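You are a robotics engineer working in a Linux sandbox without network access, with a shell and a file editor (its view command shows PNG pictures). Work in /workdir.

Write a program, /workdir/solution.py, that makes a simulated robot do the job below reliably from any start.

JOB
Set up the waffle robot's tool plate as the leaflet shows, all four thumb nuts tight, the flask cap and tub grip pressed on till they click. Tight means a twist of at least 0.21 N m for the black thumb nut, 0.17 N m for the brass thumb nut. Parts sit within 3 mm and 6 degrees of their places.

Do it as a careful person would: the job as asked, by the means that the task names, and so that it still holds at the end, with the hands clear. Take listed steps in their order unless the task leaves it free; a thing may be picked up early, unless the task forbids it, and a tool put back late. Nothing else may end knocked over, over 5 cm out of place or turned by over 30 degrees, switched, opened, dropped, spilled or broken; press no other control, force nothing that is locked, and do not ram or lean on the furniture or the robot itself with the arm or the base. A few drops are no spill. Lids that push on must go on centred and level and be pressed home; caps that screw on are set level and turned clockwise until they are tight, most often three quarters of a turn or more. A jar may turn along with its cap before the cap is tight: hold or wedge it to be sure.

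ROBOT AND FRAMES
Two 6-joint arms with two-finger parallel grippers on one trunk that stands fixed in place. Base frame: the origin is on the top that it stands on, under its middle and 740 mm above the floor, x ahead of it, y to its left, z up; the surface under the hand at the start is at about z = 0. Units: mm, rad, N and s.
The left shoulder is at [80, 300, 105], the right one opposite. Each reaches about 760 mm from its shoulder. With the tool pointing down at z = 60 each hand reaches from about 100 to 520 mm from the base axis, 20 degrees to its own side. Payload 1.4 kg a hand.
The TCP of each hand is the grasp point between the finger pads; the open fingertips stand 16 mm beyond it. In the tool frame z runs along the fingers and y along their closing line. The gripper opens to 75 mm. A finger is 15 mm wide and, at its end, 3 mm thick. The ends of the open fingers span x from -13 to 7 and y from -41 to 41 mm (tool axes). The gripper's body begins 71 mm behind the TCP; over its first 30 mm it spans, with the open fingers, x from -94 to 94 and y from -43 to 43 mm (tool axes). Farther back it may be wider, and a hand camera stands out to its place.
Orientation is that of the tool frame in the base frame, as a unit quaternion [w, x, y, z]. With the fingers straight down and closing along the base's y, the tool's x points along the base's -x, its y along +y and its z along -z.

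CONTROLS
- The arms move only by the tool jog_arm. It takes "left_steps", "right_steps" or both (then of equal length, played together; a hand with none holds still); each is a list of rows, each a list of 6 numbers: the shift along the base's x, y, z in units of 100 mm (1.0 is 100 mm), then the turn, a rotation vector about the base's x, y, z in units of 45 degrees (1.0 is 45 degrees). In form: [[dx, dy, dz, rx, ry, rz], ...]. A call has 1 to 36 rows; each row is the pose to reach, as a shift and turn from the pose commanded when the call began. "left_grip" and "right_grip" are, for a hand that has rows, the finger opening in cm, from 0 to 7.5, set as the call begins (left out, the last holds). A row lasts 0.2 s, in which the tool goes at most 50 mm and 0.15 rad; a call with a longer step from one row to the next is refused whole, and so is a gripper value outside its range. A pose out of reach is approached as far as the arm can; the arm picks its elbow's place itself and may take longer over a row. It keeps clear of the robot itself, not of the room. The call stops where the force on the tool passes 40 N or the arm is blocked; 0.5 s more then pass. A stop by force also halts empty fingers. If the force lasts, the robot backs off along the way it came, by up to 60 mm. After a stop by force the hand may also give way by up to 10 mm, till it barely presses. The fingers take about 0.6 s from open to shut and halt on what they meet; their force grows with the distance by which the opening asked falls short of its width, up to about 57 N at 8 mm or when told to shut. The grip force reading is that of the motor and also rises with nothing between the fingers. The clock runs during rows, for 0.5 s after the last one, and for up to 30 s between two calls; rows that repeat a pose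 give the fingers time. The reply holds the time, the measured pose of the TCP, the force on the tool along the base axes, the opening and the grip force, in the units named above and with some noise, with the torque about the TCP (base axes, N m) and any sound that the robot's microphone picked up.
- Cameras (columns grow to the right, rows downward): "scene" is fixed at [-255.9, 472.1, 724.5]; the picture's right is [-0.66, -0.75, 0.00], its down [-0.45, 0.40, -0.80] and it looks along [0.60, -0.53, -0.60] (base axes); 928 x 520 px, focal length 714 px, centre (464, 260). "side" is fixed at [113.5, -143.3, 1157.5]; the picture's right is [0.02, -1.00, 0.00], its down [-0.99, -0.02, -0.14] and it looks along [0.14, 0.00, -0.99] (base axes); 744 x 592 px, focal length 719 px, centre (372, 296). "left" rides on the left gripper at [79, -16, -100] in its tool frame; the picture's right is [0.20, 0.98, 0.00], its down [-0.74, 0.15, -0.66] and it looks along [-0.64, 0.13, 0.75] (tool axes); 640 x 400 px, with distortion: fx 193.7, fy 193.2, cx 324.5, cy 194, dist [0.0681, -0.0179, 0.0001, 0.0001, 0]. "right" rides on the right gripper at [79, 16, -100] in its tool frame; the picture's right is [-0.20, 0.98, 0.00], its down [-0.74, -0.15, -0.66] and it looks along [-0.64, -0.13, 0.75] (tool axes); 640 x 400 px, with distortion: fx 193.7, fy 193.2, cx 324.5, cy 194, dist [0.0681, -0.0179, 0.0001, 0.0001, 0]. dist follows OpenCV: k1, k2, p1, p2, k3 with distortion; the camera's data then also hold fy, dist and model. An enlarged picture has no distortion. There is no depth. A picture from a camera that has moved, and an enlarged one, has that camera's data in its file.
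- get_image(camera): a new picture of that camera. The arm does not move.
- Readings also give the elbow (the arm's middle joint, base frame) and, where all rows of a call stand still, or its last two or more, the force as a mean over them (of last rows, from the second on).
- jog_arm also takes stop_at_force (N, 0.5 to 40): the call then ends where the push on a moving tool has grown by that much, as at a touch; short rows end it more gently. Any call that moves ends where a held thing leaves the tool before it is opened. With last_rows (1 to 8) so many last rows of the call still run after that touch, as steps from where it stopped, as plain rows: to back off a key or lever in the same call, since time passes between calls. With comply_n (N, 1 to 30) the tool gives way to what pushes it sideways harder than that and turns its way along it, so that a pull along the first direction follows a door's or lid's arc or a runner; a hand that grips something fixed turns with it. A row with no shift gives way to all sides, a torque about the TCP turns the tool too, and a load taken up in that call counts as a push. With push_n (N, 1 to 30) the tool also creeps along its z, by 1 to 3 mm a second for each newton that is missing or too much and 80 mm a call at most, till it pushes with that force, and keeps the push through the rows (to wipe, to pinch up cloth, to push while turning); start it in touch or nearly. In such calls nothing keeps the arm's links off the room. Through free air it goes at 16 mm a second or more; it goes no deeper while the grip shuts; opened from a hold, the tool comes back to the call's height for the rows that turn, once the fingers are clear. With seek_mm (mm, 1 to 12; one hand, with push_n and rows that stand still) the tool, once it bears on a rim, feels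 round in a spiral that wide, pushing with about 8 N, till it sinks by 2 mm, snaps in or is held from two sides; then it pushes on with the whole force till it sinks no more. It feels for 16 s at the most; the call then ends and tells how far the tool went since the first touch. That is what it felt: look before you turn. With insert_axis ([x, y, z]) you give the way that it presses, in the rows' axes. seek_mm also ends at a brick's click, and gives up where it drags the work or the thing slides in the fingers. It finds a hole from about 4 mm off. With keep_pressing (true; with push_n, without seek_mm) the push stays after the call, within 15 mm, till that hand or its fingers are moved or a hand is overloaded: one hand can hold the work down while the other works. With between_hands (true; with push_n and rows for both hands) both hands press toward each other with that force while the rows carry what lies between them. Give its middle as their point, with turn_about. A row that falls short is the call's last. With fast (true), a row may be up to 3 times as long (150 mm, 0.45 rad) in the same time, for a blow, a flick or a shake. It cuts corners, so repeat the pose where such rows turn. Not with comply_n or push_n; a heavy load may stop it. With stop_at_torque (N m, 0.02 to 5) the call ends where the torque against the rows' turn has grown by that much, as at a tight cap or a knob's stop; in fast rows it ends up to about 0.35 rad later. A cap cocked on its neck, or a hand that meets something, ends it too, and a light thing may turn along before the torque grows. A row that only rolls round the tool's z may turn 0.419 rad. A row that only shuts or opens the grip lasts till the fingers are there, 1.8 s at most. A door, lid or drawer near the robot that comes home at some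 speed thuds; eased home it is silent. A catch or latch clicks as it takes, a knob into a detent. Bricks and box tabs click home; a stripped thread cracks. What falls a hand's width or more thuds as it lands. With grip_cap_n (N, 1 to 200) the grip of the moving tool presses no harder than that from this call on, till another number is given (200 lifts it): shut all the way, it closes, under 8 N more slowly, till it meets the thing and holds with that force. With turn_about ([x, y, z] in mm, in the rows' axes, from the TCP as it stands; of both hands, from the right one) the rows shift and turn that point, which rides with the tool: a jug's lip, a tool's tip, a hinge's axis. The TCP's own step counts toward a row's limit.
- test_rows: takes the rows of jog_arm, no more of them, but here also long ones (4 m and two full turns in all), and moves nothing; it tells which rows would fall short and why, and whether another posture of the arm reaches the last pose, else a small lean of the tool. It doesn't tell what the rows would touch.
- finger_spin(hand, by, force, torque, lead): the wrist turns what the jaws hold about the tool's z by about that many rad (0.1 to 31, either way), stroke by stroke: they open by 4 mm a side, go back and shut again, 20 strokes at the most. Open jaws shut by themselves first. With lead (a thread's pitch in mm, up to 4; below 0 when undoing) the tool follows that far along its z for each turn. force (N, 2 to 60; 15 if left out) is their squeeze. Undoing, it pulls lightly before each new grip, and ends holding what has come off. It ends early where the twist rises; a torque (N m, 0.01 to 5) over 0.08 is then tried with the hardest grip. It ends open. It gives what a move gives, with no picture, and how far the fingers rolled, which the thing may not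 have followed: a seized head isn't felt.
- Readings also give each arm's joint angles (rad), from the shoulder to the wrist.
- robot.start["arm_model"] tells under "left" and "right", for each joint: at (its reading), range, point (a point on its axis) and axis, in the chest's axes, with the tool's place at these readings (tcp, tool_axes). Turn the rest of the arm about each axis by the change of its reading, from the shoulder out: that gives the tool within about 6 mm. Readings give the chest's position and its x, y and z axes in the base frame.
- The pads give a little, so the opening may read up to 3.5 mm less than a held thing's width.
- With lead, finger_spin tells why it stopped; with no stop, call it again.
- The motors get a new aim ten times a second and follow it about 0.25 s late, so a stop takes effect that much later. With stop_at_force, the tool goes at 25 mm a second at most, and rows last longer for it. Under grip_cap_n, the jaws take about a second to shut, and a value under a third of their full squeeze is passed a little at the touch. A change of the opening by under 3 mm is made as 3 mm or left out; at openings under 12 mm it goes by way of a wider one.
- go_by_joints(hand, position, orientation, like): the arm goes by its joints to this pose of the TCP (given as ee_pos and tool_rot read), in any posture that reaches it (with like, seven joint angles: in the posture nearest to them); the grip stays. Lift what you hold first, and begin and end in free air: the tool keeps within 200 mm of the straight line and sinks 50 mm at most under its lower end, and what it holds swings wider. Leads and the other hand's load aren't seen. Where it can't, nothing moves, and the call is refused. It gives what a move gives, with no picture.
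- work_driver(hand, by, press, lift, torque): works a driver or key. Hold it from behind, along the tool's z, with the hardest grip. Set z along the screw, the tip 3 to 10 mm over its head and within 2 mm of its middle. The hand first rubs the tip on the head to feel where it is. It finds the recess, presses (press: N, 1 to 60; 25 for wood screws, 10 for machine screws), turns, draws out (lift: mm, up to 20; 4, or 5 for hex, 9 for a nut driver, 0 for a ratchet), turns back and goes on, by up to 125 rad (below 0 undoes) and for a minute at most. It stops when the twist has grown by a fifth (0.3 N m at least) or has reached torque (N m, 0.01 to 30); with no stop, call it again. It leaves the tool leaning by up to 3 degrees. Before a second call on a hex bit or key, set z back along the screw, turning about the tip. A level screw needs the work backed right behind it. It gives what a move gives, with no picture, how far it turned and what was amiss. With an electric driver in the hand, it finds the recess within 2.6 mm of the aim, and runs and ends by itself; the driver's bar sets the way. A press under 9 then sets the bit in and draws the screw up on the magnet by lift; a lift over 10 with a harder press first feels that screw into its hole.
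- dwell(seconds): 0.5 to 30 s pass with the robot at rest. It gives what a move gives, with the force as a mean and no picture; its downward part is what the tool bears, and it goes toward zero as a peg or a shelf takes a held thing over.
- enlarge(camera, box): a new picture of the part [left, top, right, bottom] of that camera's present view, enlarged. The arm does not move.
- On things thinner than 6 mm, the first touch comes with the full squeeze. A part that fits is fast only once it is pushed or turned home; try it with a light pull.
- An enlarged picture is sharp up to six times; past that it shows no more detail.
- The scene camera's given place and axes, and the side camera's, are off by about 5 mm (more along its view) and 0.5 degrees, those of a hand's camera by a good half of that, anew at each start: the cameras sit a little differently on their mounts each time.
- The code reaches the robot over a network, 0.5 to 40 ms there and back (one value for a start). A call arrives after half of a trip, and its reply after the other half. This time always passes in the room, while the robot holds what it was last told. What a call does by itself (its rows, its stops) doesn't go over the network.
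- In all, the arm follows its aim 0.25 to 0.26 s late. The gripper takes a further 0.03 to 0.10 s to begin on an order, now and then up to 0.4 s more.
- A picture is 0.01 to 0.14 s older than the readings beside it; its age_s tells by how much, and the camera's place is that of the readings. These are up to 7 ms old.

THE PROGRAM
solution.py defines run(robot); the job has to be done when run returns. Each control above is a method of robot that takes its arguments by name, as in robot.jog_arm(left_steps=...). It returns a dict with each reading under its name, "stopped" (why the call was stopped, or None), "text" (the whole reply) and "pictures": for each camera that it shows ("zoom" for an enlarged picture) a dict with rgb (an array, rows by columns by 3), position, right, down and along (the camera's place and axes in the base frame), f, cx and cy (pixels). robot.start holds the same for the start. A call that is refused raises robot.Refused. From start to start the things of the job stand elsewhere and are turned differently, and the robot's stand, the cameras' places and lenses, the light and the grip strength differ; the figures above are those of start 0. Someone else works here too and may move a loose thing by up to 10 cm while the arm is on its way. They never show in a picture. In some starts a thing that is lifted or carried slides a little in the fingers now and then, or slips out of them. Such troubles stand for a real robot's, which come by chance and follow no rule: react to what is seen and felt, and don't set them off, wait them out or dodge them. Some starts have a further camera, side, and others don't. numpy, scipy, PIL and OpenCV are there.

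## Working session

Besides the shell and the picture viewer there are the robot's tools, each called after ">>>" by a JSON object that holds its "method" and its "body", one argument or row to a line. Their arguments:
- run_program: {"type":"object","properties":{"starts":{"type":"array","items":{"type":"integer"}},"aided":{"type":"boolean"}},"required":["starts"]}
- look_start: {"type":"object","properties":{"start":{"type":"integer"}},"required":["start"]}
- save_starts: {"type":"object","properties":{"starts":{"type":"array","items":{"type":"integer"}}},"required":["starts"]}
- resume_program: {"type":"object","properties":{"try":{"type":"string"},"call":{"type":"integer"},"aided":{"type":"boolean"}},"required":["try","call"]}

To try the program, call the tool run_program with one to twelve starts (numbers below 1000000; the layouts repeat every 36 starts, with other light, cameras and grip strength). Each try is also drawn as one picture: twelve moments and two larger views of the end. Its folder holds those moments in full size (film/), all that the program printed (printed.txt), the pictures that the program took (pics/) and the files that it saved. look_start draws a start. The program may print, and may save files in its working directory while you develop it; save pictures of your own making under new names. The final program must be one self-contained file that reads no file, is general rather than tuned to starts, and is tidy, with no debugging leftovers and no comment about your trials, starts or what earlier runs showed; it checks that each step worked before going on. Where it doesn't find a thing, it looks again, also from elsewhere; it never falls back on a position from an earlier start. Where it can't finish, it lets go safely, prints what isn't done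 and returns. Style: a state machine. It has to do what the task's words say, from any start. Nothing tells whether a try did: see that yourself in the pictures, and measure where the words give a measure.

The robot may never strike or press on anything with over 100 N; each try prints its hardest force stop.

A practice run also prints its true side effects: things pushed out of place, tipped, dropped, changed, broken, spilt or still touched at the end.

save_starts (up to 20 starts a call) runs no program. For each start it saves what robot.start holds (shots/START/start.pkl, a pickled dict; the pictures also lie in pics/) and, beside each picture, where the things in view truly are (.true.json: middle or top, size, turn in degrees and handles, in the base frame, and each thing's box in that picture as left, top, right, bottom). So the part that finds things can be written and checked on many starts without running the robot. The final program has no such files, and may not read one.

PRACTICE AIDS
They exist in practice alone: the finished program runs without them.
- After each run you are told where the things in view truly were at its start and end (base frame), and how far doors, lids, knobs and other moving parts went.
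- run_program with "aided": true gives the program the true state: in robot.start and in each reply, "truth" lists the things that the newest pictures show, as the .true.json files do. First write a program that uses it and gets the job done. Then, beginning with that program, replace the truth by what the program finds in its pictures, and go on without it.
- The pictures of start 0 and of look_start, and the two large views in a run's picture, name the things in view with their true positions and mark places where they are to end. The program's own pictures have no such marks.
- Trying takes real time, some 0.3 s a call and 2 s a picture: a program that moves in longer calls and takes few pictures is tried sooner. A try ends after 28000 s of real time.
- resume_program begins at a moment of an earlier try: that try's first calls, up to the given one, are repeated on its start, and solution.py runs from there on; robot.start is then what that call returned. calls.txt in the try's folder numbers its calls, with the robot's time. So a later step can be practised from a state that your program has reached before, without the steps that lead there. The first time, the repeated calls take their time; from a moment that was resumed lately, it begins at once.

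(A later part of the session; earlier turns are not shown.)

```bash
cd /workdir; cat src/a_geometry.py src/b_kinematics.py src/f_world2.py
```

```text
"""Sets up the waffle robot's tool plate as its leaflet shows.

The parts are found by fitting edge models to the cameras' pictures. One Kalman filter holds
their poses together with the errors of both arms and of all cameras, and every picture refines
it. A planner picks grasps and stopovers, and a state machine takes the parts through the
leaflet's steps, checking each one. Lengths are in mm and angles in rad.
"""
import copy
import itertools
from dataclasses import dataclass
from functools import cached_property

import cv2
import numpy as np
from scipy.spatial import ConvexHull
from scipy.spatial.transform import Rotation

# ---------------------------------------------------------------------------------- geometry

DEG = np.pi / 180
X, Y, Z = np.eye(3)


def rot(vector):
    """The rotation matrix of a rotation vector."""
    return cv2.Rodrigues(np.array(vector, float))[0]


def rotvec(matrix):
    """The rotation vector of a rotation matrix or of a pose."""
    return Rotation.from_matrix(matrix[..., :3, :3]).as_rotvec()


def frame(rotation=np.eye(3), origin=(0, 0, 0)):
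    pose = np.eye(4)
    pose[:3, :3], pose[:3, 3] = rotation, origin
    return pose


def shift(x=0.0, y=0.0, z=0.0):
    return frame(origin=(x, y, z))


def turn(axis, angle):
    return frame(rot(axis * angle))


def inv(pose):
    rotation = pose[:3, :3].T
    return frame(rotation, -rotation @ pose[:3, 3])


def apply(pose, points):
    return np.asarray(points, float) @ pose[:3, :3].T + pose[:3, 3]


def nudged(pose, twist):
    """The pose shifted by twist[:3] and turned about its own origin by twist[3:]."""
    return frame(rot(twist[3:]) @ pose[:3, :3], pose[:3, 3] + twist[:3])


def twist_between(start, end):
    """The twist that nudges one pose into another."""
    return np.r_[end[:3, 3] - start[:3, 3], rotvec(end[:3, :3] @ start[:3, :3].T)]


def lever(offset):
    """Takes a twist about one point to the same motion about the point at this offset."""
    x, y, z = offset
    matrix = np.eye(6)
    matrix[:3, 3:] = [[0, z, -y], [-z, 0, x], [y, -x, 0]]
    return matrix


def both(rotation):
    """Turns both halves of a twist into other axes."""
    return np.kron(np.eye(2), rotation[:3, :3])


def heading(pose):
    return np.arctan2(pose[1, 0], pose[0, 0])


def norm(vectors):
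    return np.linalg.norm(vectors, axis=-1)


def unit(vectors):
    return vectors / (norm(vectors)[..., None] + 1e-12)


def grid(*axes):
    """All combinations of the values on the axes, one in each row."""
    return np.stack(np.meshgrid(*axes, indexing='ij'), -1).reshape(-1, len(axes)).astype(float)
from a_geometry import *

# -------------------------------------------------------------------------------- kinematics
# The joints are counted as yaw, shoulder, elbow, pitch, swing and roll. With all at zero the
# upper arm stands upright, the forearm points ahead and the fingers point down.

SIDES = {'left': 1, 'right': -1}
FINGERS_DOWN = np.diag([-1.0, 1.0, -1.0, 1.0])
JOINT_AXES = np.array([Z, Y, Y, Y, X, Z])
UPPER_ARM, FOREARM, WRIST, TCP = 264.0, (245.0, 0.0, 60.0), 74.0, (-44.0, 0.0, -166.3)
LINKS = np.array([(0, 0, 0), (20, 0, 0), (0, 0, UPPER_ARM), FOREARM, (0, 0, -WRIST), (0, 0, 0)])
JOINT_LOW = np.array([-2.58, -1.536, -1.536, -3.107, -1.536, -2.059])
JOINT_HIGH = np.array([2.58, 2.059, 1.483, -0.035, 1.536, 2.059])
FLANGE = shift(*TCP) @ FINGERS_DOWN


def shoulder(hand):
    return np.array([60.0, 300.0 * SIDES[hand], 105.0])


def posture(hand, degrees):
    """Joint readings from those of the right arm, in degrees."""
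    return np.array(degrees) * DEG * (1 if hand == 'right' else np.array([-1, 1, 1, 1, -1, -1]))


def link_frames(hand, joints):
    """The frames of the six links and of the tool."""
    frames = [shift(*shoulder(hand))]
    for axis, link, angle in zip(JOINT_AXES, LINKS, joints):
        frames.append(frames[-1] @ frame(rot(axis * angle), link))
    return frames[1:] + [frames[-1] @ FLANGE]


def tool_pose(hand, joints):
    return link_frames(hand, joints)[-1]


def solve_joints(hand, poses, offsets=0.0):
    """The joint readings for one or many tool poses, and how far they keep from their limits."""
    links = poses @ inv(FLANGE)
    x, y, z = np.moveaxis(links[..., :3, 3] - shoulder(hand), -1, 0)
    yaw = np.arctan2(y, x)
    cos, sin = np.cos(yaw)[..., None], np.sin(yaw)[..., None]
    ahead = cos * links[..., 0, :3] + sin * links[..., 1, :3]
    aside = cos * links[..., 1, :3] - sin * links[..., 0, :3]
    swing = np.arcsin(np.clip(-aside[..., 2], -1, 1))
    roll = np.arctan2(aside[..., 0], aside[..., 1])
    pitch = np.arctan2(ahead[..., 2], links[..., 2, 2])
    out = np.hypot(x, y) - LINKS[1, 0] + WRIST * np.sin(pitch)
    up = z + WRIST * np.cos(pitch)
    forearm = norm(FOREARM)
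    cosine = (out ** 2 + up ** 2 - UPPER_ARM ** 2 - forearm ** 2) / (2 * UPPER_ARM * forearm)
    bend = np.arccos(np.clip(cosine, -1, 1))
    lean = np.arctan2(out, up) - np.arctan2(forearm * np.sin(bend),
                                            UPPER_ARM + forearm * np.cos(bend))
    elbow = bend - np.arctan2(FOREARM[0], FOREARM[2])
    joints = np.stack([yaw, lean, elbow, pitch - lean - elbow, swing, roll], -1) - offsets
    spare = np.minimum(joints - JOINT_LOW, JOINT_HIGH - joints).min(-1)
    return joints, np.minimum(spare, (bend - 20 * DEG) / 3)


def gravity_torques(frames):
    """Roughly what the arm's own weight asks of each joint (N m)."""
    masses = ((1.2, (0, 0, 132)), (1.0, (120, 0, 50)), (0.4, (0, 0, 0)), (0.4, (0, 0, 0)),
              (0.7, (-10, 0, -70)))
    torques, weight, moment = np.zeros(6), 0.0, np.zeros(3)
    for joint in range(5, 0, -1):
        mass, centre = masses[joint - 1]
        weight += mass
        moment += mass * apply(frames[joint], centre)
        arm = moment - weight * frames[joint][:3, 3]
        axis = frames[joint][:3, :3] @ JOINT_AXES[joint]
        torques[joint] = 9.81e-3 * (axis[1] * arm[0] - axis[0] * arm[1])
    return torques


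def read_pose(reply, hand):
    rotation = Rotation.from_quat(np.roll(reply[hand + '_tool_rot'], -1)).as_matrix()
    return frame(rotation, reply[hand + '_ee_pos'])


def camera_mount(hand):
    """The hand camera's frame (right, down, along) in the tool frame."""
    side = SIDES[hand]
    along = unit(np.array([-0.6428, 0.1333 * side, 0.7543]))
    down = unit(np.cross(along, (0.203 * side, 0.9792, 0)))
    return frame(np.c_[np.cross(down, along), down, along], (78.7, -16.3 * side, -99.7))
from f_world import *

# ----------------------------------------------------------------------------------- terrain

FINGER_PROFILE = np.array([(15.8, -6, 2.7), (0, -20, 5.5), (-12, -30, 7.6), (-24, -40, 12.5),
                           (-33, -50, 16), (-54, -60, 25)])  # z, back edge, thickness


def finger_points():
    """Points on a finger whose pad is at y = 0."""
    levels = np.r_[np.arange(15.8, -13, -4.0), np.arange(-18, -55, -6.0)]
    back, thick = (np.interp(-levels, -FINGER_PROFILE[:, 0], FINGER_PROFILE[:, i]) for i in (1, 2))
    points = [(x, y, z) for z, rear, out in zip(levels, back, thick)
              for x, y in ((6, 0), (6, out), (-4, out), ((rear - 4) / 2, out), (rear, out / 2), (rear, 0))]
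    return np.array(points + [(1, 0, 15.8), (1, 2.7, 15.8)])


FINGER_POINTS = finger_points()
BODY_POINTS = np.vstack([
    grid(np.linspace(-93, 8, 7), np.linspace(-48, 48, 7), [-62]),
    grid([-93], np.linspace(-42, 42, 7), [-49]), grid([-72], np.linspace(-42, 42, 7), [-44]),
    grid([25, 45, 65], [-20, 0, 20], [-100]), grid([76, 92], np.linspace(-32, 32, 5), [-95]),
    grid([104], np.linspace(-32, 32, 5), [-115]),
    [(-44 + r * np.cos(a), r * np.sin(a), z) for a in np.arange(16) * np.pi / 8
     for r, z in ((45, -100), (95, -140))]])


def fingers_at(opening):
    points = FINGER_POINTS + Y * opening / 2
    return np.r_[points, points * (1, -1, 1)]


def outline_points(shape):
    """Points on a shape that stand for it when its way is checked."""
    return np.vstack([shape.creases[::4, :3], shape.flanks[::2, :3], shape.wires[::2, :3], *shape.solids])


class Terrain:
    """The height of everything on the table, widened by a narrow and by a broad margin."""
    CORNER, SIZE = np.array([-400.0, -1000.0]), (1300, 2000)

    def __init__(self, things, room=True):
        heights = np.zeros(self.SIZE, np.float32)
        if room:
            heights[int(770 - self.CORNER[0]):] = 600
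            for x, y, radius, height in ((0, 0, 58, 75), (-25, 0, 45, 600), (60, 300, 52, 190),
                                         (60, -300, 52, 190)):
                cv2.circle(heights, self._cells(np.array([x, y]))[::-1].tolist(), radius, height, -1)
            for side in (1, -1):
                (x0, y0), (x1, y1) = self._cells(np.array([(15, 300 * side - 105), (105, 300 * side + 105)]))
                np.maximum(heights[x0:x1, y0:y1], 14, out=heights[x0:x1, y0:y1])
        for shape, pose in things:
            for corners, planes in zip(shape.solids, shape.planes):
                self._add(heights, apply(pose, corners), planes @ inv(pose))
        self.bare = heights
        self.narrow, self.broad = (
            cv2.dilate(heights, cv2.getStructuringElement(cv2.MORPH_ELLIPSE, (size, size)))
            for size in (5, 19))

    @classmethod
    def _cells(cls, points):
        cells = (points[..., :2] + (0.5 - cls.CORNER).astype(np.float32)).astype(np.int32)
        return np.clip(cells, 0, np.array(cls.SIZE, np.int32) - 1)

    def _add(self, heights, corners, planes):
        cells = self._cells(corners)
        low, high = cells.min(0), cells.max(0) + 1
        inside = np.zeros(high - low, np.uint8)
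        cv2.fillConvexPoly(inside, cv2.convexHull(cells[:, ::-1] - low[::-1]), 1)
        x, y = (np.arange(a, b) + offset for a, b, offset in zip(low, high, self.CORNER))
        top = np.full(inside.shape, corners[:, 2].max())
        for a, b, c, d in planes[planes[:, 2] > 0.3]:
            top = np.minimum(top, -(a * x[:, None] + b * y + d) / c)
        patch = heights[low[0]:high[0], low[1]:high[1]]
        np.maximum(patch, top * inside, out=patch, casting='unsafe')

    @classmethod
    def under(cls, heights, poses, points):
        """Points that ride with each of the poses: their own heights and those beneath them."""
        placed = (np.c_[points, np.ones(len(points))].astype(np.float32)
                  @ np.swapaxes(poses[..., :3, :], -1, -2).astype(np.float32))
        cells = cls._cells(placed)
        return placed[..., 2], heights[cells[..., 0], cells[..., 1]]

    @classmethod
    def gap(cls, heights, poses, points):
        return np.subtract(*cls.under(heights, poses, points)).min(-1)

    def admits(self, tools, openings):
        """Whether the hand can come straight down to these poses."""
        free = self.gap(self.broad, tools, BODY_POINTS) > 4
        for opening in np.unique(openings):
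            chosen = free & (openings == opening)
            free[chosen] = self.gap(self.narrow, tools[chosen], fingers_at(opening)) > 1.1
        return free


def tallest(bodies):
    return max((np.vstack(body.kind.shape.solids)[:, 2].max() for body in bodies), default=0.0)


def terrain_of(world, but=()):
    return Terrain([(body.kind.shape, body.local) for body in world.found()
                    if not body.hand and body not in but])
```

```bash
cd /workdir; cat src/g_finder.py src/g_hunt.py; cat tmp/sm.sh tmp/lg.sh; ls runs; cat dev/ed.py dev/build.py
```

```text
from f_world2 import *

# ------------------------------------------------------------------------------------ finder

CELL = 2.0
AREA_X, AREA_Y = np.arange(-20, 740, CELL), np.arange(-900, 900, CELL)
AREA = grid(AREA_X, AREA_Y, [0]).reshape(len(AREA_X), len(AREA_Y), 3).astype(np.float32)


def ramp(values, low, high):
    return np.clip((values - low) / (high - low), 0, 1)


def colour_maps(view):
    """How much each pixel has each of the parts' colours, judged against the table's brown."""
    small = cv2.resize(view.smooth(1.2), None, fx=0.5, fy=0.5, interpolation=cv2.INTER_AREA)
    logs = np.log(small + 4)
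    tones = np.dstack([logs[..., 1], logs[..., 0] - logs[..., 1], logs[..., 1] - logs[..., 2]])
    spots = AREA[20:300:4, ::4].reshape(-1, 3)
    samples = view.lookup(tones, view.project(spots[view.shows(spots)])[0])
    brown = samples[(samples[:, 0] > 3.7) & (abs(samples[:, 1:] - 0.35) < 0.27).all(1)]
    if len(brown) < 30:
        return None
    light, warm, yellow = np.moveaxis(tones - np.median(brown, 0), -1, 0)
    red = ramp(warm, 0.15, 0.4) * ramp(warm - yellow, 0.3, 0.6)
    blue = ramp(yellow + warm, -0.75, -1.0) * ramp(light, -1.6, -1.3)
    neutral = ramp(warm + yellow, -0.2, -0.38) * (1 - blue) * ramp(yellow, 0.05, -0.05)
    dark = ramp(light, -0.6, -1.0) * (1 - blue) * ramp(yellow, 0.8, 0.5)
    black = np.maximum(dark, neutral * ramp(light, 0.0, -0.3))
    return {'red': red, 'blue': blue, 'black': black * (1 - red), 'corded': np.maximum(black, red),
            'grey': np.maximum(neutral, dark) * (1 - red), 'white': neutral * ramp(light, -0.5, -0.2),
            'brown': ramp(abs(warm) + abs(yellow), 0.4, 0.25) * ramp(light, -1.2, -0.9),
            'green': ramp(warm, -0.4, -0.7) * ramp(yellow, -0.2, 0.0),
            'yellow': ramp(yellow, 0.25, 0.6) * ramp(warm, -0.5, -0.3) * ramp(warm, 0.6, 0.4)}


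def explained(world, view):
    """Where the picture shows the robot or a body that is already known."""
    mask = view.blocked.copy()
    things = [(shape, view.pose @ place) for shape, place in view.screens]
    things += [(body.kind.shape, world.pose(body)) for body in world.found()]
    for shape, pose in things:
        for corners in shape.solids[1 if shape is KINDS['plate'].shape else 0:]:
            view.fill(mask, apply(pose, corners))
    return cv2.dilate(mask, np.ones((5, 5), np.uint8))


def table_map(view, image, height):
    """An image as it lies on the level plane at a height; 0.5 where it tells nothing."""
    axes = view.pose[:3, :3].T
    ratio = image.shape[1] / view.size[0]
    lens = np.array([[view.focal, 0, view.centre[0]], [0, view.focal, view.centre[1]], [0, 0, 1]])
    plane = np.c_[CELL * Y, CELL * X, np.array([AREA_X[0], AREA_Y[0], height]) - view.eye]
    homography = np.diag([ratio, ratio, 1]) @ lens @ axes @ plane
    flat = cv2.warpPerspective(image, homography, AREA.shape[1::-1], borderValue=0.5,
                               flags=cv2.INTER_LINEAR | cv2.WARP_INVERSE_MAP)
    depth = homography[2] @ np.array([0, 0, 1]) + np.add.outer(
        homography[2, 1] * np.arange(len(AREA_X)), homography[2, 0] * np.arange(len(AREA_Y)))
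    return np.where(depth > 20, flat, np.float32(0.5))


def spot(view, paint, kind, rest):
    """Poses at which a patch of the kind's colour has the outline of its core, with scores."""
    width, length, bottom, top = kind.core
    middle = apply(rest, (0, 0, (bottom + top) / 2))
    width, length, height = abs(rest[:3, :3]) @ (width, length, top - bottom)
    patch = np.minimum(*(table_map(view, paint, middle[2] + side * (height / 2 - 1))
                         for side in (1, -1)))
    is_round = not kind.folds and abs(rest[2, 2]) > 0.9
    corner = width / 2 - 2.5 if is_round else 2.0
    spacing = (width + length) / 12
    inner = rounded_outline(width - 5, length - 5, corner, spacing)[0]
    outer = rounded_outline(width + 8, length + 8, corner + 6.5, spacing)[0]
    probes = np.r_[inner, inner[::2] / 2, outer]
    inside = len(probes) - len(outer)
    weights = np.r_[np.full(inside, 0.5 / inside), np.full(len(outer), -0.5 / len(outer))]
    window = max(1, int(min(width, length) / CELL * 0.6))
    margin = int(np.hypot(width, length) / 2 / CELL) + 5
    stride = 3 if width > 200 else 1
    dense = cv2.blur(patch, (window, window)) > 0.68
    dense &= cv2.blur(patch, (2 * margin, 2 * margin)) < 0.93
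    cells = np.argwhere(dense[::stride, ::stride]) * stride
    if not len(cells):
        return []
    patch = np.pad(patch, margin, constant_values=0.5)
    index = (cells + margin) @ (patch.shape[1], 1)
    quarters = 2 if abs(width - length) > 3 else 1
    yaws = [0.0] if is_round else np.pi / 2 * quarters * midpoints(int(quarters * margin / 1.6))
    scores = np.array([patch.ravel()[index[:, None] + (apply(turn(Z, yaw), probes)[:, :2] / CELL)
                       .round().astype(int) @ (patch.shape[1], 1)] @ weights + 0.5 for yaw in yaws])
    best, found = scores.max(0), []
    while len(found) < 4 + kind.count and best.max() > 0.7:
        i = best.argmax()
        place = shift(*AREA[tuple(cells[i])]) @ turn(Z, yaws[scores[:, i].argmax()])
        alike = 4 if not kind.folds else kind.folds if abs(rest[2, 2]) > 0.9 else 1
        for quarter in range(0, max(4 // alike, 1), quarters):
            found_pose = place @ turn(Z, quarter * np.pi / 2) @ shift(-middle[0], -middle[1]) @ rest
            yield best[i], found_pose
        found.append(i)
        best[norm(cells - cells[i]) * CELL < min(max(width, length) / 2, 40)] = 0


@dataclass
class Sighting:
    kind: Kind
    seen: np.ndarray  # its pose in the camera's frame
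    support: float
    patch: float
    shown: float  # the share of its edges that lie in the open

    @property
    def merit(self):
        return self.support + self.patch + 0.3 * self.shown + 2 * (0.25 - self.kind.support)


def try_pose(world, view, kind, pose, deviations, patch=0.85):
    """Fits a kind of part near a pose."""
    others = [(body.kind.shape, world.pose(body)) for body in world.found()]
    cov = kind.doubt(pose, deviations) + world.table_doubt(view, pose[:3, 3])
    for _ in range(2):
        edges = visible_edges(view, kind.shape, pose, others)
        if len(edges) < 20:
            return None
        middle = apply(pose, kind.shape.middle)
        fit = refine(view, edges, middle, cov, search(view, edges, middle, cov), (2.0, 1.4, 1.0))
        pose, cov = fit.motion @ pose, cov / 25
        if fit.support < kind.support - 0.1:
            return None
    shown = len(edges) / len(kind.shape.edges(apply(inv(pose), view.eye))[0])
    return Sighting(kind, inv(view.pose) @ pose, fit.support, patch, shown)


def right_way_round(world, view, body):
    """A part's pose, turned end for end if a picture shows its marks better that way."""
    kind, pose = body.kind, body.local
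    poses, body.local = [pose, *kind.reversals(pose)], None
    fits = [try_pose(world, view, kind, each, spread(0.7, 0.3, 0.3, 1)) for each in poses]
    body.local = pose
    supports = np.array([fit.support if fit else 0.0 for fit in fits])
    return poses[supports.argmax()] if supports.max() > supports[0] + 0.03 > 0.03 else pose


def on_table(view, brown, kind, pose):
    """Whether the table's brown, or what is known to stand on it, surrounds a part."""
    width, length = kind.core[:2]
    ring = apply(pose, kind.shape.middle * (1, 1, 0)) * (1, 1, 0) + rounded_outline(
        *[np.hypot(width, length) + 30] * 2, np.hypot(width, length) / 2 + 15, 8)[0]
    pixels = view.project(ring)[0]
    return np.where(view.within(pixels), view.lookup(brown, pixels), 0.5).mean() > 0.5


def sightings(world, view, kinds):
    """What a picture shows of these kinds of part, the most convincing first."""
    colours = colour_maps(view)
    if colours is None:
        return []
    known = cv2.resize(explained(world, view), colours['red'].shape[::-1],
                       interpolation=cv2.INTER_NEAREST)
    brown = np.where(known, 0.6, colours['brown'])
    for plate in world.named('plate'):
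        if plate.local is not None:
            top = np.zeros_like(view.blocked)
            view.fill(top, apply(plate.local, plate.kind.shape.solids[0]))
            brown = np.maximum(brown, cv2.resize(top, brown.shape[::-1]))
    found = []
    for kind in kinds:
        paint = np.where(known, 0.5, colours[kind.colour]).astype(np.float32)
        size = spread(12, 0.3, 0.1, 3) if kind.name == 'plate' else spread(2, 0.3, 0.3, 5)
        found += [try_pose(world, view, kind, pose, size, patch) for rest in kind.rests[:len(kind.tips)]
                  for patch, pose in spot(view, paint, kind, rest) if on_table(view, brown, kind, pose)]
    return sorted(filter(None, found), key=lambda sighting: -sighting.merit)


def overlapping(world, kind, pose):
    """The known bodies whose room a part at this pose would take up."""
    width, length, bottom, top = kind.core
    across = np.linspace(-0.4, 0.4, 5)
    points = apply(pose, grid(across * width, across * length, [(bottom + top) / 2]))
    points[:, 2] = lowest(kind.shape, pose) + 3
    backs = {body: inv(world.pose(body)) for body in world.found()}
    return [body for body, back in backs.items() if body.kind.shape.hides(
        apply(back, points), apply(back, pose[:3, 3] + 5000 * Z), 0).mean() > 0.18]


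def enter(world, view, sighting):
    """Adds a sighted part to the world if the filter can square it with the picture."""
    kind, pose = sighting.kind, view.pose @ sighting.seen
    body = next(body for body in world.missing() if body.kind is kind)
    height = 0.1 if kind.core else 4
    world.put(body, world.settled(kind, pose), spread(30, height, height / 2, 5))
    body.merit, body.sure = sighting.merit, False
    if world.measure(view, body, pose @ inv(body.local)) < kind.support:
        body.local = None
    return body


def find_plate_and_leaflet(world, view):
    (plate,), (leaflet,) = world.named('plate'), world.named('leaflet')
    if plate.local is None:
        for sighting in sightings(world, view, [plate.kind]):
            if plate.local is None and sighting.support > 0.8 and sighting.shown > 0.35:
                enter(world, view, sighting).sure = True
    if plate.local is not None and leaflet.local is None:
        sighting = try_pose(world, view, leaflet.kind, plate.local @ shift(-25, 262), spread(30, 1, 0.2, 4))
        if sighting and sighting.support > 0.85 and sighting.shown > 0.28:
            enter(world, view, sighting).sure = True


def scan(world, view, bar):
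    """Refines the known bodies with a picture, adds new ones and replaces mistaken ones."""
    world.observe(view)
    for body in world.found():
        if body.misses >= 2 and not body.hand and not body.fitted:
            world.forget(body)
    judged = []
    for _ in range(3):
        count = len(world.missing())
        find_plate_and_leaflet(world, view)
        doubtful = {body: body.local for body in world.found() if not body.sure and body not in judged}
        for body in doubtful:
            body.local = None
        kinds = {body.kind: None for body in world.missing() if body.kind.name not in ('plate', 'leaflet')}
        found = sightings(world, view, kinds)
        for body, pose in doubtful.items():
            body.local = pose
        for sighting in found:
            if sighting.merit > bar and sighting.shown > 0.7:
                judged += judge(world, view, sighting, judged)
        if len(world.missing()) >= count:
            break


def judge(world, view, sighting, judged):
    """Lets a sighting bear out a body, replace doubtful ones or add one. Tells which it is now."""
    kind = sighting.kind
    pose = world.settled(kind, view.pose @ sighting.seen)
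    rivals = overlapping(world, kind, pose)
    for body in rivals:
        if body.kind is kind and body not in judged and kind.mismatch(pose, body.local)[1] < 15 * DEG:
            body.merit, body.sure = max(body.merit, sighting.merit), body.sure or sighting.shown > 0.9
            return [body]
    if any(body.sure or body in judged or body.merit > sighting.merit + 0.1 for body in rivals):
        return []
    others = [body for body in world.named(kind.name) if body.local is not None and body not in rivals]
    if len(others) == kind.count:
        weakest = min(others, key=lambda body: body.merit + 9 * (body.sure or body in judged))
        if weakest.sure or weakest in judged or weakest.merit > sighting.merit:
            return []
        rivals.append(weakest)
    for body in rivals:
        body.local = None
    body = enter(world, view, sighting)
    return [body] if body.local is not None else []
from g_finder import *


PLACES = grid(np.arange(0, 750, 50), np.arange(-900, 901, 50), [0])


def unexplained(world, view):
    """A copy of a view without the edges of the robot's hand and of the known bodies."""
    rest = copy.copy(view)
    rest.blocked, rest.cache = view.blocked.copy(), {}
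    for body in world.found():
        edges = world.shown_edges(view, body)
        ends = edges[:, None, :3] + edges[:, None, 3:] * body.kind.shape.spacing * np.array([[-0.6], [0.6]])
        cv2.polylines(rest.blocked, list(view.project(ends)[0].round().astype(np.int32)), False, 1, 4)
    for shape, place in view.screens:
        view.fill(rest.blocked, apply(view.pose @ place, shape.solids[0]))
    return rest


@dataclass
class Guess:
    """Where a part may be."""
    pose: np.ndarray
    support: float
    evidence: float  # grows with the number of its edges that are seen
    certain: bool  # several views show it plainly


class Hunt:
    """The search for a part that has fallen or was moved, and may lie any way and on anything."""

    def __init__(self, world, kind, likely=()):
        self.world, self.kind, self.poses = world, kind, list(likely)
        self.terrain, self.views = terrain_of(world), []

    def sweep(self, view, places, count=10):
        """Poses round the places at which the part's edges and colour agree best with a picture."""
        kind, found = self.kind, []
        colours = colour_maps(view)
        paint = cv2.blur(colours[kind.colour], (5, 5)) if colours else np.zeros((1, 1))
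        blur = max(2.0, kind.shape.radius / 22)
        yaws = 2 * np.pi * midpoints(int(2.1 * kind.shape.radius / blur))
        across = 50 * (midpoints(int(26 / blur)) - 0.5)
        for place in places[view.within(view.project(places)[0], -30)]:
            spots = place * (1, 1, 0) + grid(across, across, [0])
            tops = np.c_[spots[:, :2], self.terrain.under(self.terrain.bare, UPRIGHT, spots)[1]]
            spots[:, 2] = np.minimum(tops[:, 2], PLATE_TOP)
            spots = np.r_[spots, tops[(tops[:, 2] > PLATE_TOP + 2) & (tops[:, 2] < 125)]]
            field = view.edge_field(blur * view.scale_at(place))
            for rest in kind.rests:
                core = apply(rest, Z * np.mean(kind.core[2:]))
                pixels = view.project(spots + core * Z)[0]
                tints = view.lookup(paint, pixels) * view.within(pixels)
                folds = kind.folds or len(yaws) if abs(rest[2, 2]) > 0.9 else 1
                for yaw in yaws[:-(-len(yaws) // folds)]:
                    pose = shift(*place) @ turn(Z, yaw) @ shift(*-core[:2]) @ rest
                    edges = moved(np.hstack(kind.shape.edges(apply(inv(pose), view.eye))), pose)
                    edges = edges[::max(1, len(edges) // 70)]
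                    pixels = view.project(edges[:, :3] + (spots - place)[:, None])[0]
                    agreement = view.lookup(field, pixels) * doubled(edge_normals(view, edges)[1])
                    scores = agreement.real.mean(1) + 0.2 * tints
                    found.append((scores.max(), shift(*spots[scores.argmax()] - place) @ pose))
        best = []
        for _, pose in sorted(found, key=lambda each: -each[0])[:20 * count]:
            gaps = [kind.mismatch(pose, other) for other in best]
            if len(best) < count and all(far > 4 * blur or angle > 25 * DEG for far, angle in gaps):
                best.append(pose)
        return best

    def weigh(self, pose):
        """Fits the part to all views at once."""
        kind, seen = self.kind, {}
        others = [(body.kind.shape, self.world.pose(body)) for body in self.world.found()]
        cov = kind.doubt(pose, spread(2.5, 4, 6, 4))
        for view in self.views[::-1] * 3:
            edges, middle = visible_edges(view, kind.shape, pose, others), apply(pose, kind.shape.middle)
            if len(edges) > max(20, 0.4 * len(kind.shape.edges(apply(inv(pose), view.eye))[0])):
                fit = refine(view, edges, middle, cov, search(view, edges, middle, cov), (2.0, 1.4, 1.0))
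                pose, seen[view] = fit.motion @ pose, (fit.support, len(edges))
                cov = np.linalg.solve(np.eye(6) + cov @ fit.information / 30, cov)
                cov += kind.doubt(pose, spread(0.4, 0.4, 0.3, 0.3))
        if not seen:
            return Guess(pose, 0.0, 0.0, False)
        supports, counts = np.array(list(seen.values())).T
        points = outline_points(kind.shape)
        heights, beneath = self.terrain.under(self.terrain.bare, pose, points)
        sunk = np.percentile(np.minimum(beneath, PLATE_TOP) - heights, 97)
        afloat = self.terrain.gap(self.terrain.narrow, pose, points)
        supports -= 0.05 * max(max(sunk, afloat) - (2 if len(seen) > 1 else 6), 0)
        return Guess(pose, supports.mean(), counts @ (supports - 0.6 * kind.plain),
                     len(seen) > 1 and supports.mean() > kind.plain)

    def add(self, view, places):
        """Takes in another view. Gives the guess that the views bear out best, if there is one."""
        self.views.append(unexplained(self.world, view))
        self.poses += self.sweep(self.views[-1], places)
        self.poses += [view.pose @ each.seen for each in sightings(self.world, view, [self.kind])[:3]]
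        guesses = sorted(map(self.weigh, self.poses), key=lambda guess: -guess.evidence)[:4]
        guesses += [self.weigh(pose) for guess in guesses for pose in self.kind.reversals(guess.pose)]
        guesses = [guess for guess in guesses if guess.support > self.kind.plain - 0.12]
        self.poses += [guess.pose for guess in guesses]
        return max(guesses, key=lambda guess: guess.evidence, default=None)

    def enter(self, view, body, pose):
        """Puts a body into the world at a pose that the views bear out."""
        world = self.world
        level = world.settled(self.kind, pose)
        distance, angle = self.kind.mismatch(pose, level)
        if distance < 2.5 and angle < 3 * DEG:
            world.put(body, level, spread(2, 0.5, 0.5, 2))
        else:
            world.put(body, pose, spread(2, 2, 2, 2))
        world.measure(view, body)
        body.sure = body.hunted = True
#!/bin/bash
# short summary of a run
/workdir/tmp/lg.sh $1 ${2:-150} | grep -E "^[0-9]+ (APPROACH|SEARCH|LOSE|BACK|PUT|!!|hunt|SURVEY|test_rows|AUDIT|FINISH|ABANDON|Traceback)" | sed 's/APPROACH //; s/ skew 0//; s/ tilt 0//; s/ -> final//; s/ [0-9]* poses//' | cut -c1-${2:-100}
#!/bin/bash
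cat /workdir/runs/$1*/log.txt | cut -c1-${2:-250} | sed 's/jog_ar //' | paste -sd' ' | sed 's/\[[0-9]*|[0-9]*s\] *at/ at/g; s/\[\([0-9]*\)|[0-9]*s\] */\n\1 /g'
002_start0
003_start3
004_start0
005_start0
005_start14
006_start0
007_start0
007_start7
008_start1
008_start10
008_start11
008_start12
008_start13
008_start2
008_start3
008_start4
008_start5
008_start6
008_start8
008_start9
009_start5
010_start5
011_start5
012_start5
013_start5
014_start5
015_start1
015_start2
015_start3
015_start5
016_start0
016_start3
016_start5
016_start6
017_start0
018_start6
019_start6
020_start0
021_start0
022_start0
023_start0
023_start3
023_start5
023_start6
024_start5
024_start6
025_start0
025_start3
025_start5
025_start6
026_start1
026_start2
026_start4
026_start7
026_start8
026_start9
027_start1
028_start10
028_start11
028_start12
028_start13
028_start14
028_start15
029_start13
030_start12
031_start14
032_start13
def sub(fn,a,b,n=1):
    p='/workdir/src/'+fn;s=open(p).read();assert s.count(a)>=1,(fn,a)
    assert n==0 or s.count(a)==1,('ambiguous',fn,a)
    open(p,'w').write(s.replace(a,b))
def between(fn,a,b,new):
    p='/workdir/src/'+fn;s=open(p).read();i=s.index(a);j=s.index(b,i) if b else len(s)
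    open(p,'w').write(s[:i]+new+s[j:])
"""Concatenates src/*.py into one self-contained file."""
import glob,re,sys
parts=[]
for fn in sorted(glob.glob('/workdir/src/[a-z]_*.py')):
    s=open(fn).read()
    s=re.sub(r'^from [a-z]_\w+ import \*\n+','',s)
    parts.append(s.strip('\n'))
out=sys.argv[1] if len(sys.argv)>1 else '/workdir/tmp/built.py'
open(out,'w').write('\n\n\n'.join(parts)+'\n')
print(out,len(open(out).readlines()),'lines')
```

```bash
cd /workdir; ls runs/032*; grep -n "^\[8[3-9][0-9]" runs/032*/log.txt | cut -c1-230 | head -120
```

```text
calls.txt
film
film.png
log.txt
pics
printed.txt
s0495_choose.pkl
s0519_choose.pkl
s0545_choose.pkl
s0566_choose.pkl
s0593_choose.pkl
s0614_choose.pkl
s0631_put_back.pkl
s0638_choose.pkl
s0660_choose.pkl
s0683_press.pkl
s0690_choose.pkl
s0711_press.pkl
s0717_choose.pkl
s0747_choose.pkl
s0771_choose.pkl
s0790_choose.pkl
s0812_press.pkl
s0827_press.pkl
s0842_press.pkl
s0857_press.pkl
s0867_back_off.pkl
s0868_put_back.pkl
s0873_back_off.pkl
s0874_back_off.pkl
s0875_back_off.pkl
s0876_back_off.pkl
s0877_back_off.pkl
s0878_back_off.pkl
s0879_back_off.pkl
s0880_back_off.pkl
s0881_back_off.pkl
s0882_back_off.pkl
s0883_back_off.pkl
s0884_back_off.pkl
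solution.py
v138.jpg
v139.jpg
v140.jpg
v141.jpg
v142.jpg
v143.jpg
v144.jpg
v145.jpg
v146.jpg
v147.jpg
v148.jpg
v149.jpg
v150.jpg
v151.jpg
v152.jpg
v153.jpg
v154.jpg
v155.jpg
v156.jpg
v157.jpg
v158.jpg
v159.jpg
v160.jpg
v161.jpg
v162.jpg
v163.jpg
v164.jpg
v165.jpg
v166.jpg
v167.jpg
v168.jpg
v169.jpg
v170.jpg
v171.jpg
v172.jpg
v173.jpg
v174.jpg
v175.jpg
v176.jpg
v177.jpg
v178.jpg
v179.jpg
v180.jpg
v181.jpg
v182.jpg
v183.jpg
v184.jpg
v185.jpg
v186.jpg
v187.jpg
v188.jpg
v189.jpg
v190.jpg
v191.jpg
v192.jpg
v193.jpg
v194.jpg
v195.jpg
v196.jpg
v197.jpg
v198.jpg
v199.jpg
v200.jpg
v201.jpg
v202.jpg
v203.jpg
v204.jpg
v205.jpg
v206.jpg
v207.jpg
v208.jpg
v209.jpg
v210.jpg
v211.jpg
v212.jpg
v213.jpg
v214.jpg
v215.jpg
v216.jpg
v217.jpg
v218.jpg
v219.jpg
v220.jpg
v221.jpg
v222.jpg
v223.jpg
v224.jpg
v225.jpg
v226.jpg
v227.jpg
v228.jpg
v229.jpg
604:[830|516s]     jog_ar l 5 [0.3 0.4 -3.0]  -> [307.4 184.1 111.5] F [-1 -0 20] M [0.18 -0.30 0.01] gap 27.8 51.2   t1194
605:[830|516s]       at [1.8 3.3 6.6]
606:[831|519s]     jog_ar l 6 [0.0 -0.1 -3.0]  -> [305.9 184.3 108.8] F [0 1 22] M [0.21 -0.24 -0.01] gap 27.8 50.9   t1196
607:[831|519s]       at [0.3 3.4 6.9]
608:[832|523s]     jog_ar l 6 [0.1 0.1 -3.0]  -> [305.8 185.2 107.2] F [-3 1 26] M [0.11 -0.28 -0.05] gap 27.8 51.6   t1197
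609:[832|523s]       at [0.2 4.3 8.3]
610:[833|527s]     jog_ar l 7 [-0.1 -0.1 -3.0]  -> [305.4 185.5 106.8] F [-2 -1 32] M [0.14 -0.26 -0.02] gap 27.8 50.7   t1199
611:[833|527s]       at [-0.3 4.6 10.9]
612:[834|529s]     jog_ar l 2 [-0.6 0.6 11.9]  -> [307.2 183.4 111.9] F [-1 2 13] M [0.19 -0.27 -0.05] gap 27.8 50.9   t1200
613:[834|529s]       at [1.5 2.4 5.0]
614:[834|529s] ALIGN 
615:[835|532s]     jog_ar l 2 [-0.0 0.2 19.5]  -> [306.7 182.9 126.4] F [-1 4 -2] M [0.19 -0.20 0.00] gap 27.8 51.0   t1201
616:[835|532s]       at [0.9 1.7 0.0]
617:[836|533s]   view 223 left holder 0.92 nut 0.89 tub 0.82 cradle 1.00 plate 0.83 flask 0.81 cap 0.97
618:[836|534s]       held err [1.8 1.9 15.9][1.0 -1.0 -0.1] slide [-0.8 0.1 0.2][-0.1 -0.6 0.1]
619:[837|536s]     jog_ar l 1 [-1.3 -1.6 0.8]  -> [306.9 183.5 127.7] F [-1 4 -2] M [0.23 -0.22 0.04] gap 27.8 50.9   t1203
620:[837|536s]       at [1.7 2.3 0.8]
621:[838|537s]   view 224 left holder 0.88 nut 0.91 tub 0.80 cradle 0.98 plate 0.83 pull 0.99 flask 0.71 cap 0.98
622:[838|538s]       held err [2.0 2.0 16.7][0.6 -0.6 -0.1] slide [-0.8 0.1 0.2][-0.1 -0.5 0.1]
623:[839|540s]     jog_ar l 1 [-1.3 -0.9 -0.4]  -> [306.8 183.5 127.6] F [4 3 2] M [0.31 -0.17 0.00] gap 27.8 51.1   t1204
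624:[839|540s]       at [1.5 2.0 0.5]
625:[840|541s]   view 225 left holder 0.87 tub 0.81 nut 0.88 cradle 0.98 plate 0.85 pull 0.99 flask 0.72 cap 0.99
626:[840|542s]       held err [1.9 2.2 16.3][0.6 -0.6 0.1] slide [-0.8 0.1 0.2][-0.1 -0.5 0.1]
627:[840|542s] INSERT [1.9 2.2 16.3][0.6 -0.6 0.1]
628:[841|545s]     jog_ar l 3 [0.6 -1.4 -7.5]  -> [307.8 182.9 120.9] F [3 4 3] M [0.36 -0.25 0.03] gap 27.8 51.5   t1206
629:[841|545s]       at [2.4 1.2 0.6]
630:[842|548s]     jog_ar l 3 [0.1 -0.0 -5.6]  -> [307.3 182.8 114.0] F [5 3 3] M [0.35 -0.17 -0.02] gap 27.8 51.0   t1207
631:[842|548s]       at [1.8 1.1 -0.3]
632:[842|548s] PRESS [2.0 1.6 2.7][0.6 -0.4 -0.1]
633:[843|550s]     jog_ar l 2 [-0.3 -0.3 -2.2]  -> [307.5 183.1 113.3] F [4 1 5] M [0.30 -0.24 -0.04] gap 27.8 51.1   t1208
634:[843|550s]       at [2.1 1.8 2.2]
635:[844|552s]     jog_ar l 3 [-0.1 -0.2 -4.4]  -> [307.1 182.2 112.3] F [-0 7 13] M [0.09 -0.20 -0.07] gap 27.8 50.9   t1209
636:[844|552s]       at [1.6 0.8 4.2]
637:[845|555s]     jog_ar l 4 [0.5 0.3 -3.0]  -> [306.6 183.0 111.6] F [0 0 21] M [0.25 -0.43 0.02] gap 27.8 50.6   t1211
638:[845|555s]       at [1.0 1.5 6.5]
639:[846|559s]     jog_ar l 5 [0.0 -0.0 -3.0]  -> [306.0 183.7 109.7] F [0 -0 23] M [0.28 -0.38 -0.04] gap 27.8 50.7   t1212
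640:[846|559s]       at [0.4 2.2 7.6]
641:[847|562s]     jog_ar l 6 [0.0 0.0 -3.0]  -> [305.2 184.0 107.5] F [0 0 27] M [0.23 -0.35 -0.04] gap 27.8 50.9   t1214
642:[847|562s]       at [-0.4 2.5 8.4]
643:[848|566s]     jog_ar l 6 [0.0 -0.0 -3.0]  -> [304.5 183.5 106.6] F [2 -1 36] M [0.31 -0.28 -0.03] gap 27.8 51.1   t1216
644:[848|566s]       at [-1.2 2.0 10.5]
645:[849|568s]     jog_ar l 1 [-0.7 0.5 11.5]  -> [306.1 182.1 111.7] F [-1 2 15] M [0.14 -0.38 0.03] gap 27.8 51.2   t1216
646:[849|568s]       at [0.4 0.5 5.0]
647:[849|568s] ALIGN 
648:[850|570s]     jog_ar l 2 [0.1 0.2 20.7]  -> [306.2 181.1 126.8] F [-1 4 -2] M [0.28 -0.26 0.00] gap 27.8 50.9   t1218
649:[850|570s]       at [0.4 -0.7 -0.6]
650:[851|572s]   view 226 left holder 0.91 tub 0.81 nut 0.89 cradle 0.98 plate 0.86 pull 0.96 flask 0.79 cap 0.99
651:[851|572s]       held err [0.7 -0.5 14.5][3.6 -2.5 -0.1] slide [-0.7 0.2 0.7][-0.0 2.5 0.1]
652:[852|574s]     jog_ar l 1 [0.5 0.6 2.9]  -> [306.5 182.2 128.7] F [-2 4 -2] M [0.32 -0.25 0.02] gap 27.8 50.9   t1219
653:[852|574s]       at [0.4 -0.1 -0.0]
654:[853|576s]   view 227 left holder 0.88 tub 0.80 nut 0.89 cradle 0.97 pull 0.91 plate 0.98 flask 0.67 cap 0.97
655:[853|576s]       held err [0.4 -1.0 15.2][2.4 -1.9 0.4] slide [-0.5 0.3 0.8][-0.1 3.9 0.1]
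656:[854|579s]     jog_ar l 1 [1.0 1.0 1.8]  -> [307.4 182.5 130.7] F [4 1 3] M [0.31 -0.21 0.06] gap 27.8 51.2   t1220
657:[854|579s]       at [0.5 -1.1 1.0]
658:[855|581s]   view 228 left tub 0.61 holder 0.90 cradle 0.99 plate 0.94 flask 0.73 nut 0.94 pull 0.95 cap 0.98
659:[855|581s]       held err [1.3 3.1 18.0][6.9 -3.3 -0.2] slide [0.2 0.3 1.0][-0.3 8.0 0.1]
660:[855|581s] INSERT [1.3 3.1 18.0][6.9 -3.3 -0.2]
661:[856|584s]     jog_ar l 4 [1.4 -2.6 -7.5]  -> [307.8 183.4 121.4] F [-2 5 -1] M [0.30 -0.18 0.06] gap 27.8 50.8   t1222
662:[856|584s]       at [1.2 2.2 -0.6]
663:[857|586s]     jog_ar l 2 [0.4 1.4 -6.1]  -> [308.2 183.6 115.8] F [0 2 3] M [0.32 -0.13 0.00] gap 27.8 51.2   t1223
664:[857|586s]       at [0.9 1.1 -0.2]
665:[857|586s] PRESS [0.3 1.1 2.8][0.3 -0.3 -0.2]
666:[858|588s]     jog_ar l 2 [0.8 0.1 -3.2]  -> [308.5 183.4 114.4] F [1 2 7] M [0.38 -0.22 -0.04] gap 27.8 51.3   t1224
667:[858|588s]       at [0.5 0.8 1.6]
668:[859|591s]     jog_ar l 3 [-0.1 -0.3 -3.0]  -> [307.8 182.6 113.8] F [5 4 14] M [0.33 -0.25 -0.06] gap 27.8 50.9   t1225
669:[859|591s]       at [-0.3 0.1 4.0]
670:[860|593s]     jog_ar l 4 [0.4 1.1 -3.2]  -> [307.0 181.7 112.9] F [1 5 20] M [0.32 -0.39 -0.08] gap 27.8 51.0   t1227
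671:[860|593s]       at [-1.1 -0.8 6.1]
672:[861|596s]     jog_ar l 5 [0.0 -0.0 -3.0]  -> [305.4 182.0 111.0] F [2 3 23] M [0.32 -0.40 0.03] gap 27.8 51.0   t1228
673:[861|596s]       at [-2.7 -0.5 7.2]
674:[862|599s]     jog_ar l 6 [0.0 -0.0 -3.0]  -> [305.0 182.0 108.5] F [2 4 26] M [0.24 -0.44 -0.03] gap 27.8 51.3   t1230
675:[862|599s]       at [-3.2 -0.5 7.7]
676:[863|603s]     jog_ar l 6 [0.0 -0.0 -3.0]  -> [304.5 181.8 108.1] F [5 6 32] M [0.11 -0.42 -0.05] gap 27.8 51.3   t1232
677:[863|603s]       at [-3.7 -0.6 10.3]
678:[864|605s]     jog_ar l 2 [-0.8 0.3 11.3]  -> [305.9 181.1 113.3] F [-1 5 13] M [0.12 -0.31 -0.05] gap 27.8 50.6   t1233
679:[864|605s]       at [-2.3 -1.4 5.2]
680:[864|605s] ALIGN 
681:[865|608s]     jog_ar l 2 [0.0 0.1 20.8]  -> [306.0 180.2 129.7] F [-3 2 -3] M [0.24 -0.17 -0.05] gap 27.8 50.9   t1234
682:[865|608s]       at [-2.2 -2.4 0.8]
683:[866|609s]   view 229 left tub 0.54 cradle 0.99 flask 0.71 plate 0.94 nut 0.91 holder 0.90 brush 1.00 nut 0.99 cap 0.78
684:[866|609s]       held err [2.5 7.2 19.2][13.9 -6.7 -0.7] slide [5.7 -0.3 -3.6][0.8 25.5 0.0]
685:[867|612s]     jog_ar l 4 [3.2 -5.0 1.2]  -> [308.0 182.5 126.2] F [1 5 6] M [0.48 -0.22 -0.04] gap 27.8 51.0  left hand out of reach, approached as far as the arm can: row 4 (row 4: joint 4 at its end (1 is at the shoulder); 
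686:[867|612s]       at [1.2 6.0 -1.6]
687:[867|612s] !! Blocked
688:[867|612s] BACK_OFF 
689:[868|614s]     jog_ar l 4 [-3.1 -9.2 34.2]  -> [297.9 160.4 162.2] F [-2 1 -4] M [0.09 -0.05 0.01] gap 27.8 51.2   t1237
690:[868|614s]       at [-10.1 -22.2 6.4]
691:[868|614s] PUT_BACK 
692:[869|621s]     jog_ar l 11 [-5.9 4.9 -35.3]  -> [292.3 161.3 130.4] F [2 -3 5] M [0.08 -0.07 0.00] gap 27.8 50.6   t1240
693:[869|621s]       at [-13.0 -23.7 4.1]
694:[870|623s]     jog_ar l 3 [12.6 23.0 -12.1]  -> [290.6 160.9 120.8] F [-9 -13 26] M [0.35 -0.21 0.00] gap 27.8 50.9   t1241
695:[870|623s]       at [-15.2 -24.2 3.8]
696:[871|628s]     jog_ar l 15 [11.6 19.0 -2.1]  -> [286.7 152.9 116.6] F [-1 -2 1] M [-0.10 0.10 -0.01] gap 27.7 51.0 stopped in row 14 (left hand): the force on the tool passed its limit at 41 N (the reading stops so far: 1, the
697:[871|628s]       at [-19.1 -32.1 3.6]
698:[871|628s] RELEASE [292.1 160.0 100.7][15.1 4.5 -89.8]
699:[872|629s]     jog_ar l 1 [0.0 0.0 0.0] {'left_grip': 3.4} -> [289.9 157.4 116.4] F [-0 -0 2] M [-0.03 0.02 -0.01] gap 33.7 0.1  stops so far: 1, the hardest at 41 N t1245
700:[873|629s]       at [0.1 -0.3 -28.0]
701:[873|629s] BACK_OFF 
702:[874|629s]       at [0.1 -0.3 -30.0]
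703:[874|629s] BACK_OFF 
704:[875|630s]       at [0.1 -0.3 -30.0]
705:[875|630s] BACK_OFF 
706:[876|630s]       at [0.1 -0.3 -30.0]
707:[876|630s] BACK_OFF 
708:[877|630s]       at [0.1 -0.3 -30.0]
709:[877|630s] BACK_OFF 
710:[878|630s]       at [0.1 -0.3 -30.0]
711:[878|630s] BACK_OFF 
712:[879|630s]       at [0.1 -0.3 -30.0]
713:[879|630s] BACK_OFF 
714:[880|630s]       at [0.1 -0.3 -30.0]
715:[880|630s] BACK_OFF 
716:[881|630s]       at [0.1 -0.3 -30.0]
717:[881|630s] BACK_OFF 
718:[882|631s]       at [0.1 -0.3 -30.0]
719:[882|631s] BACK_OFF 
720:[883|631s]       at [0.1 -0.3 -30.0]
721:[883|631s] BACK_OFF 
722:[884|631s]       at [0.1 -0.3 -30.0]
723:[884|631s] BACK_OFF 
```

```bash
cd /workdir; tail -18 runs/032*/calls.txt | cut -c1-400; cat runs/032*/printed.txt | tail -20 | cut -c1-300
```

```text
856 1222.8 s jog_arm
857 1223.8 s jog_arm
858 1224.7 s jog_arm
859 1225.9 s jog_arm
860 1227.2 s jog_arm
861 1228.8 s jog_arm
862 1230.5 s jog_arm
863 1232.2 s jog_arm
864 1233.2 s jog_arm
865 1234.2 s jog_arm
866 1234.2 s enlarge
867 1236.1 s jog_arm
868 1237.6 s jog_arm
869 1240.5 s jog_arm
870 1241.6 s jog_arm
871 1244.9 s jog_arm
872 1245.8 s jog_arm
873 1247.9 s jog_arm
Not done: flask cap
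real 632 cpu 77 MB 341
```

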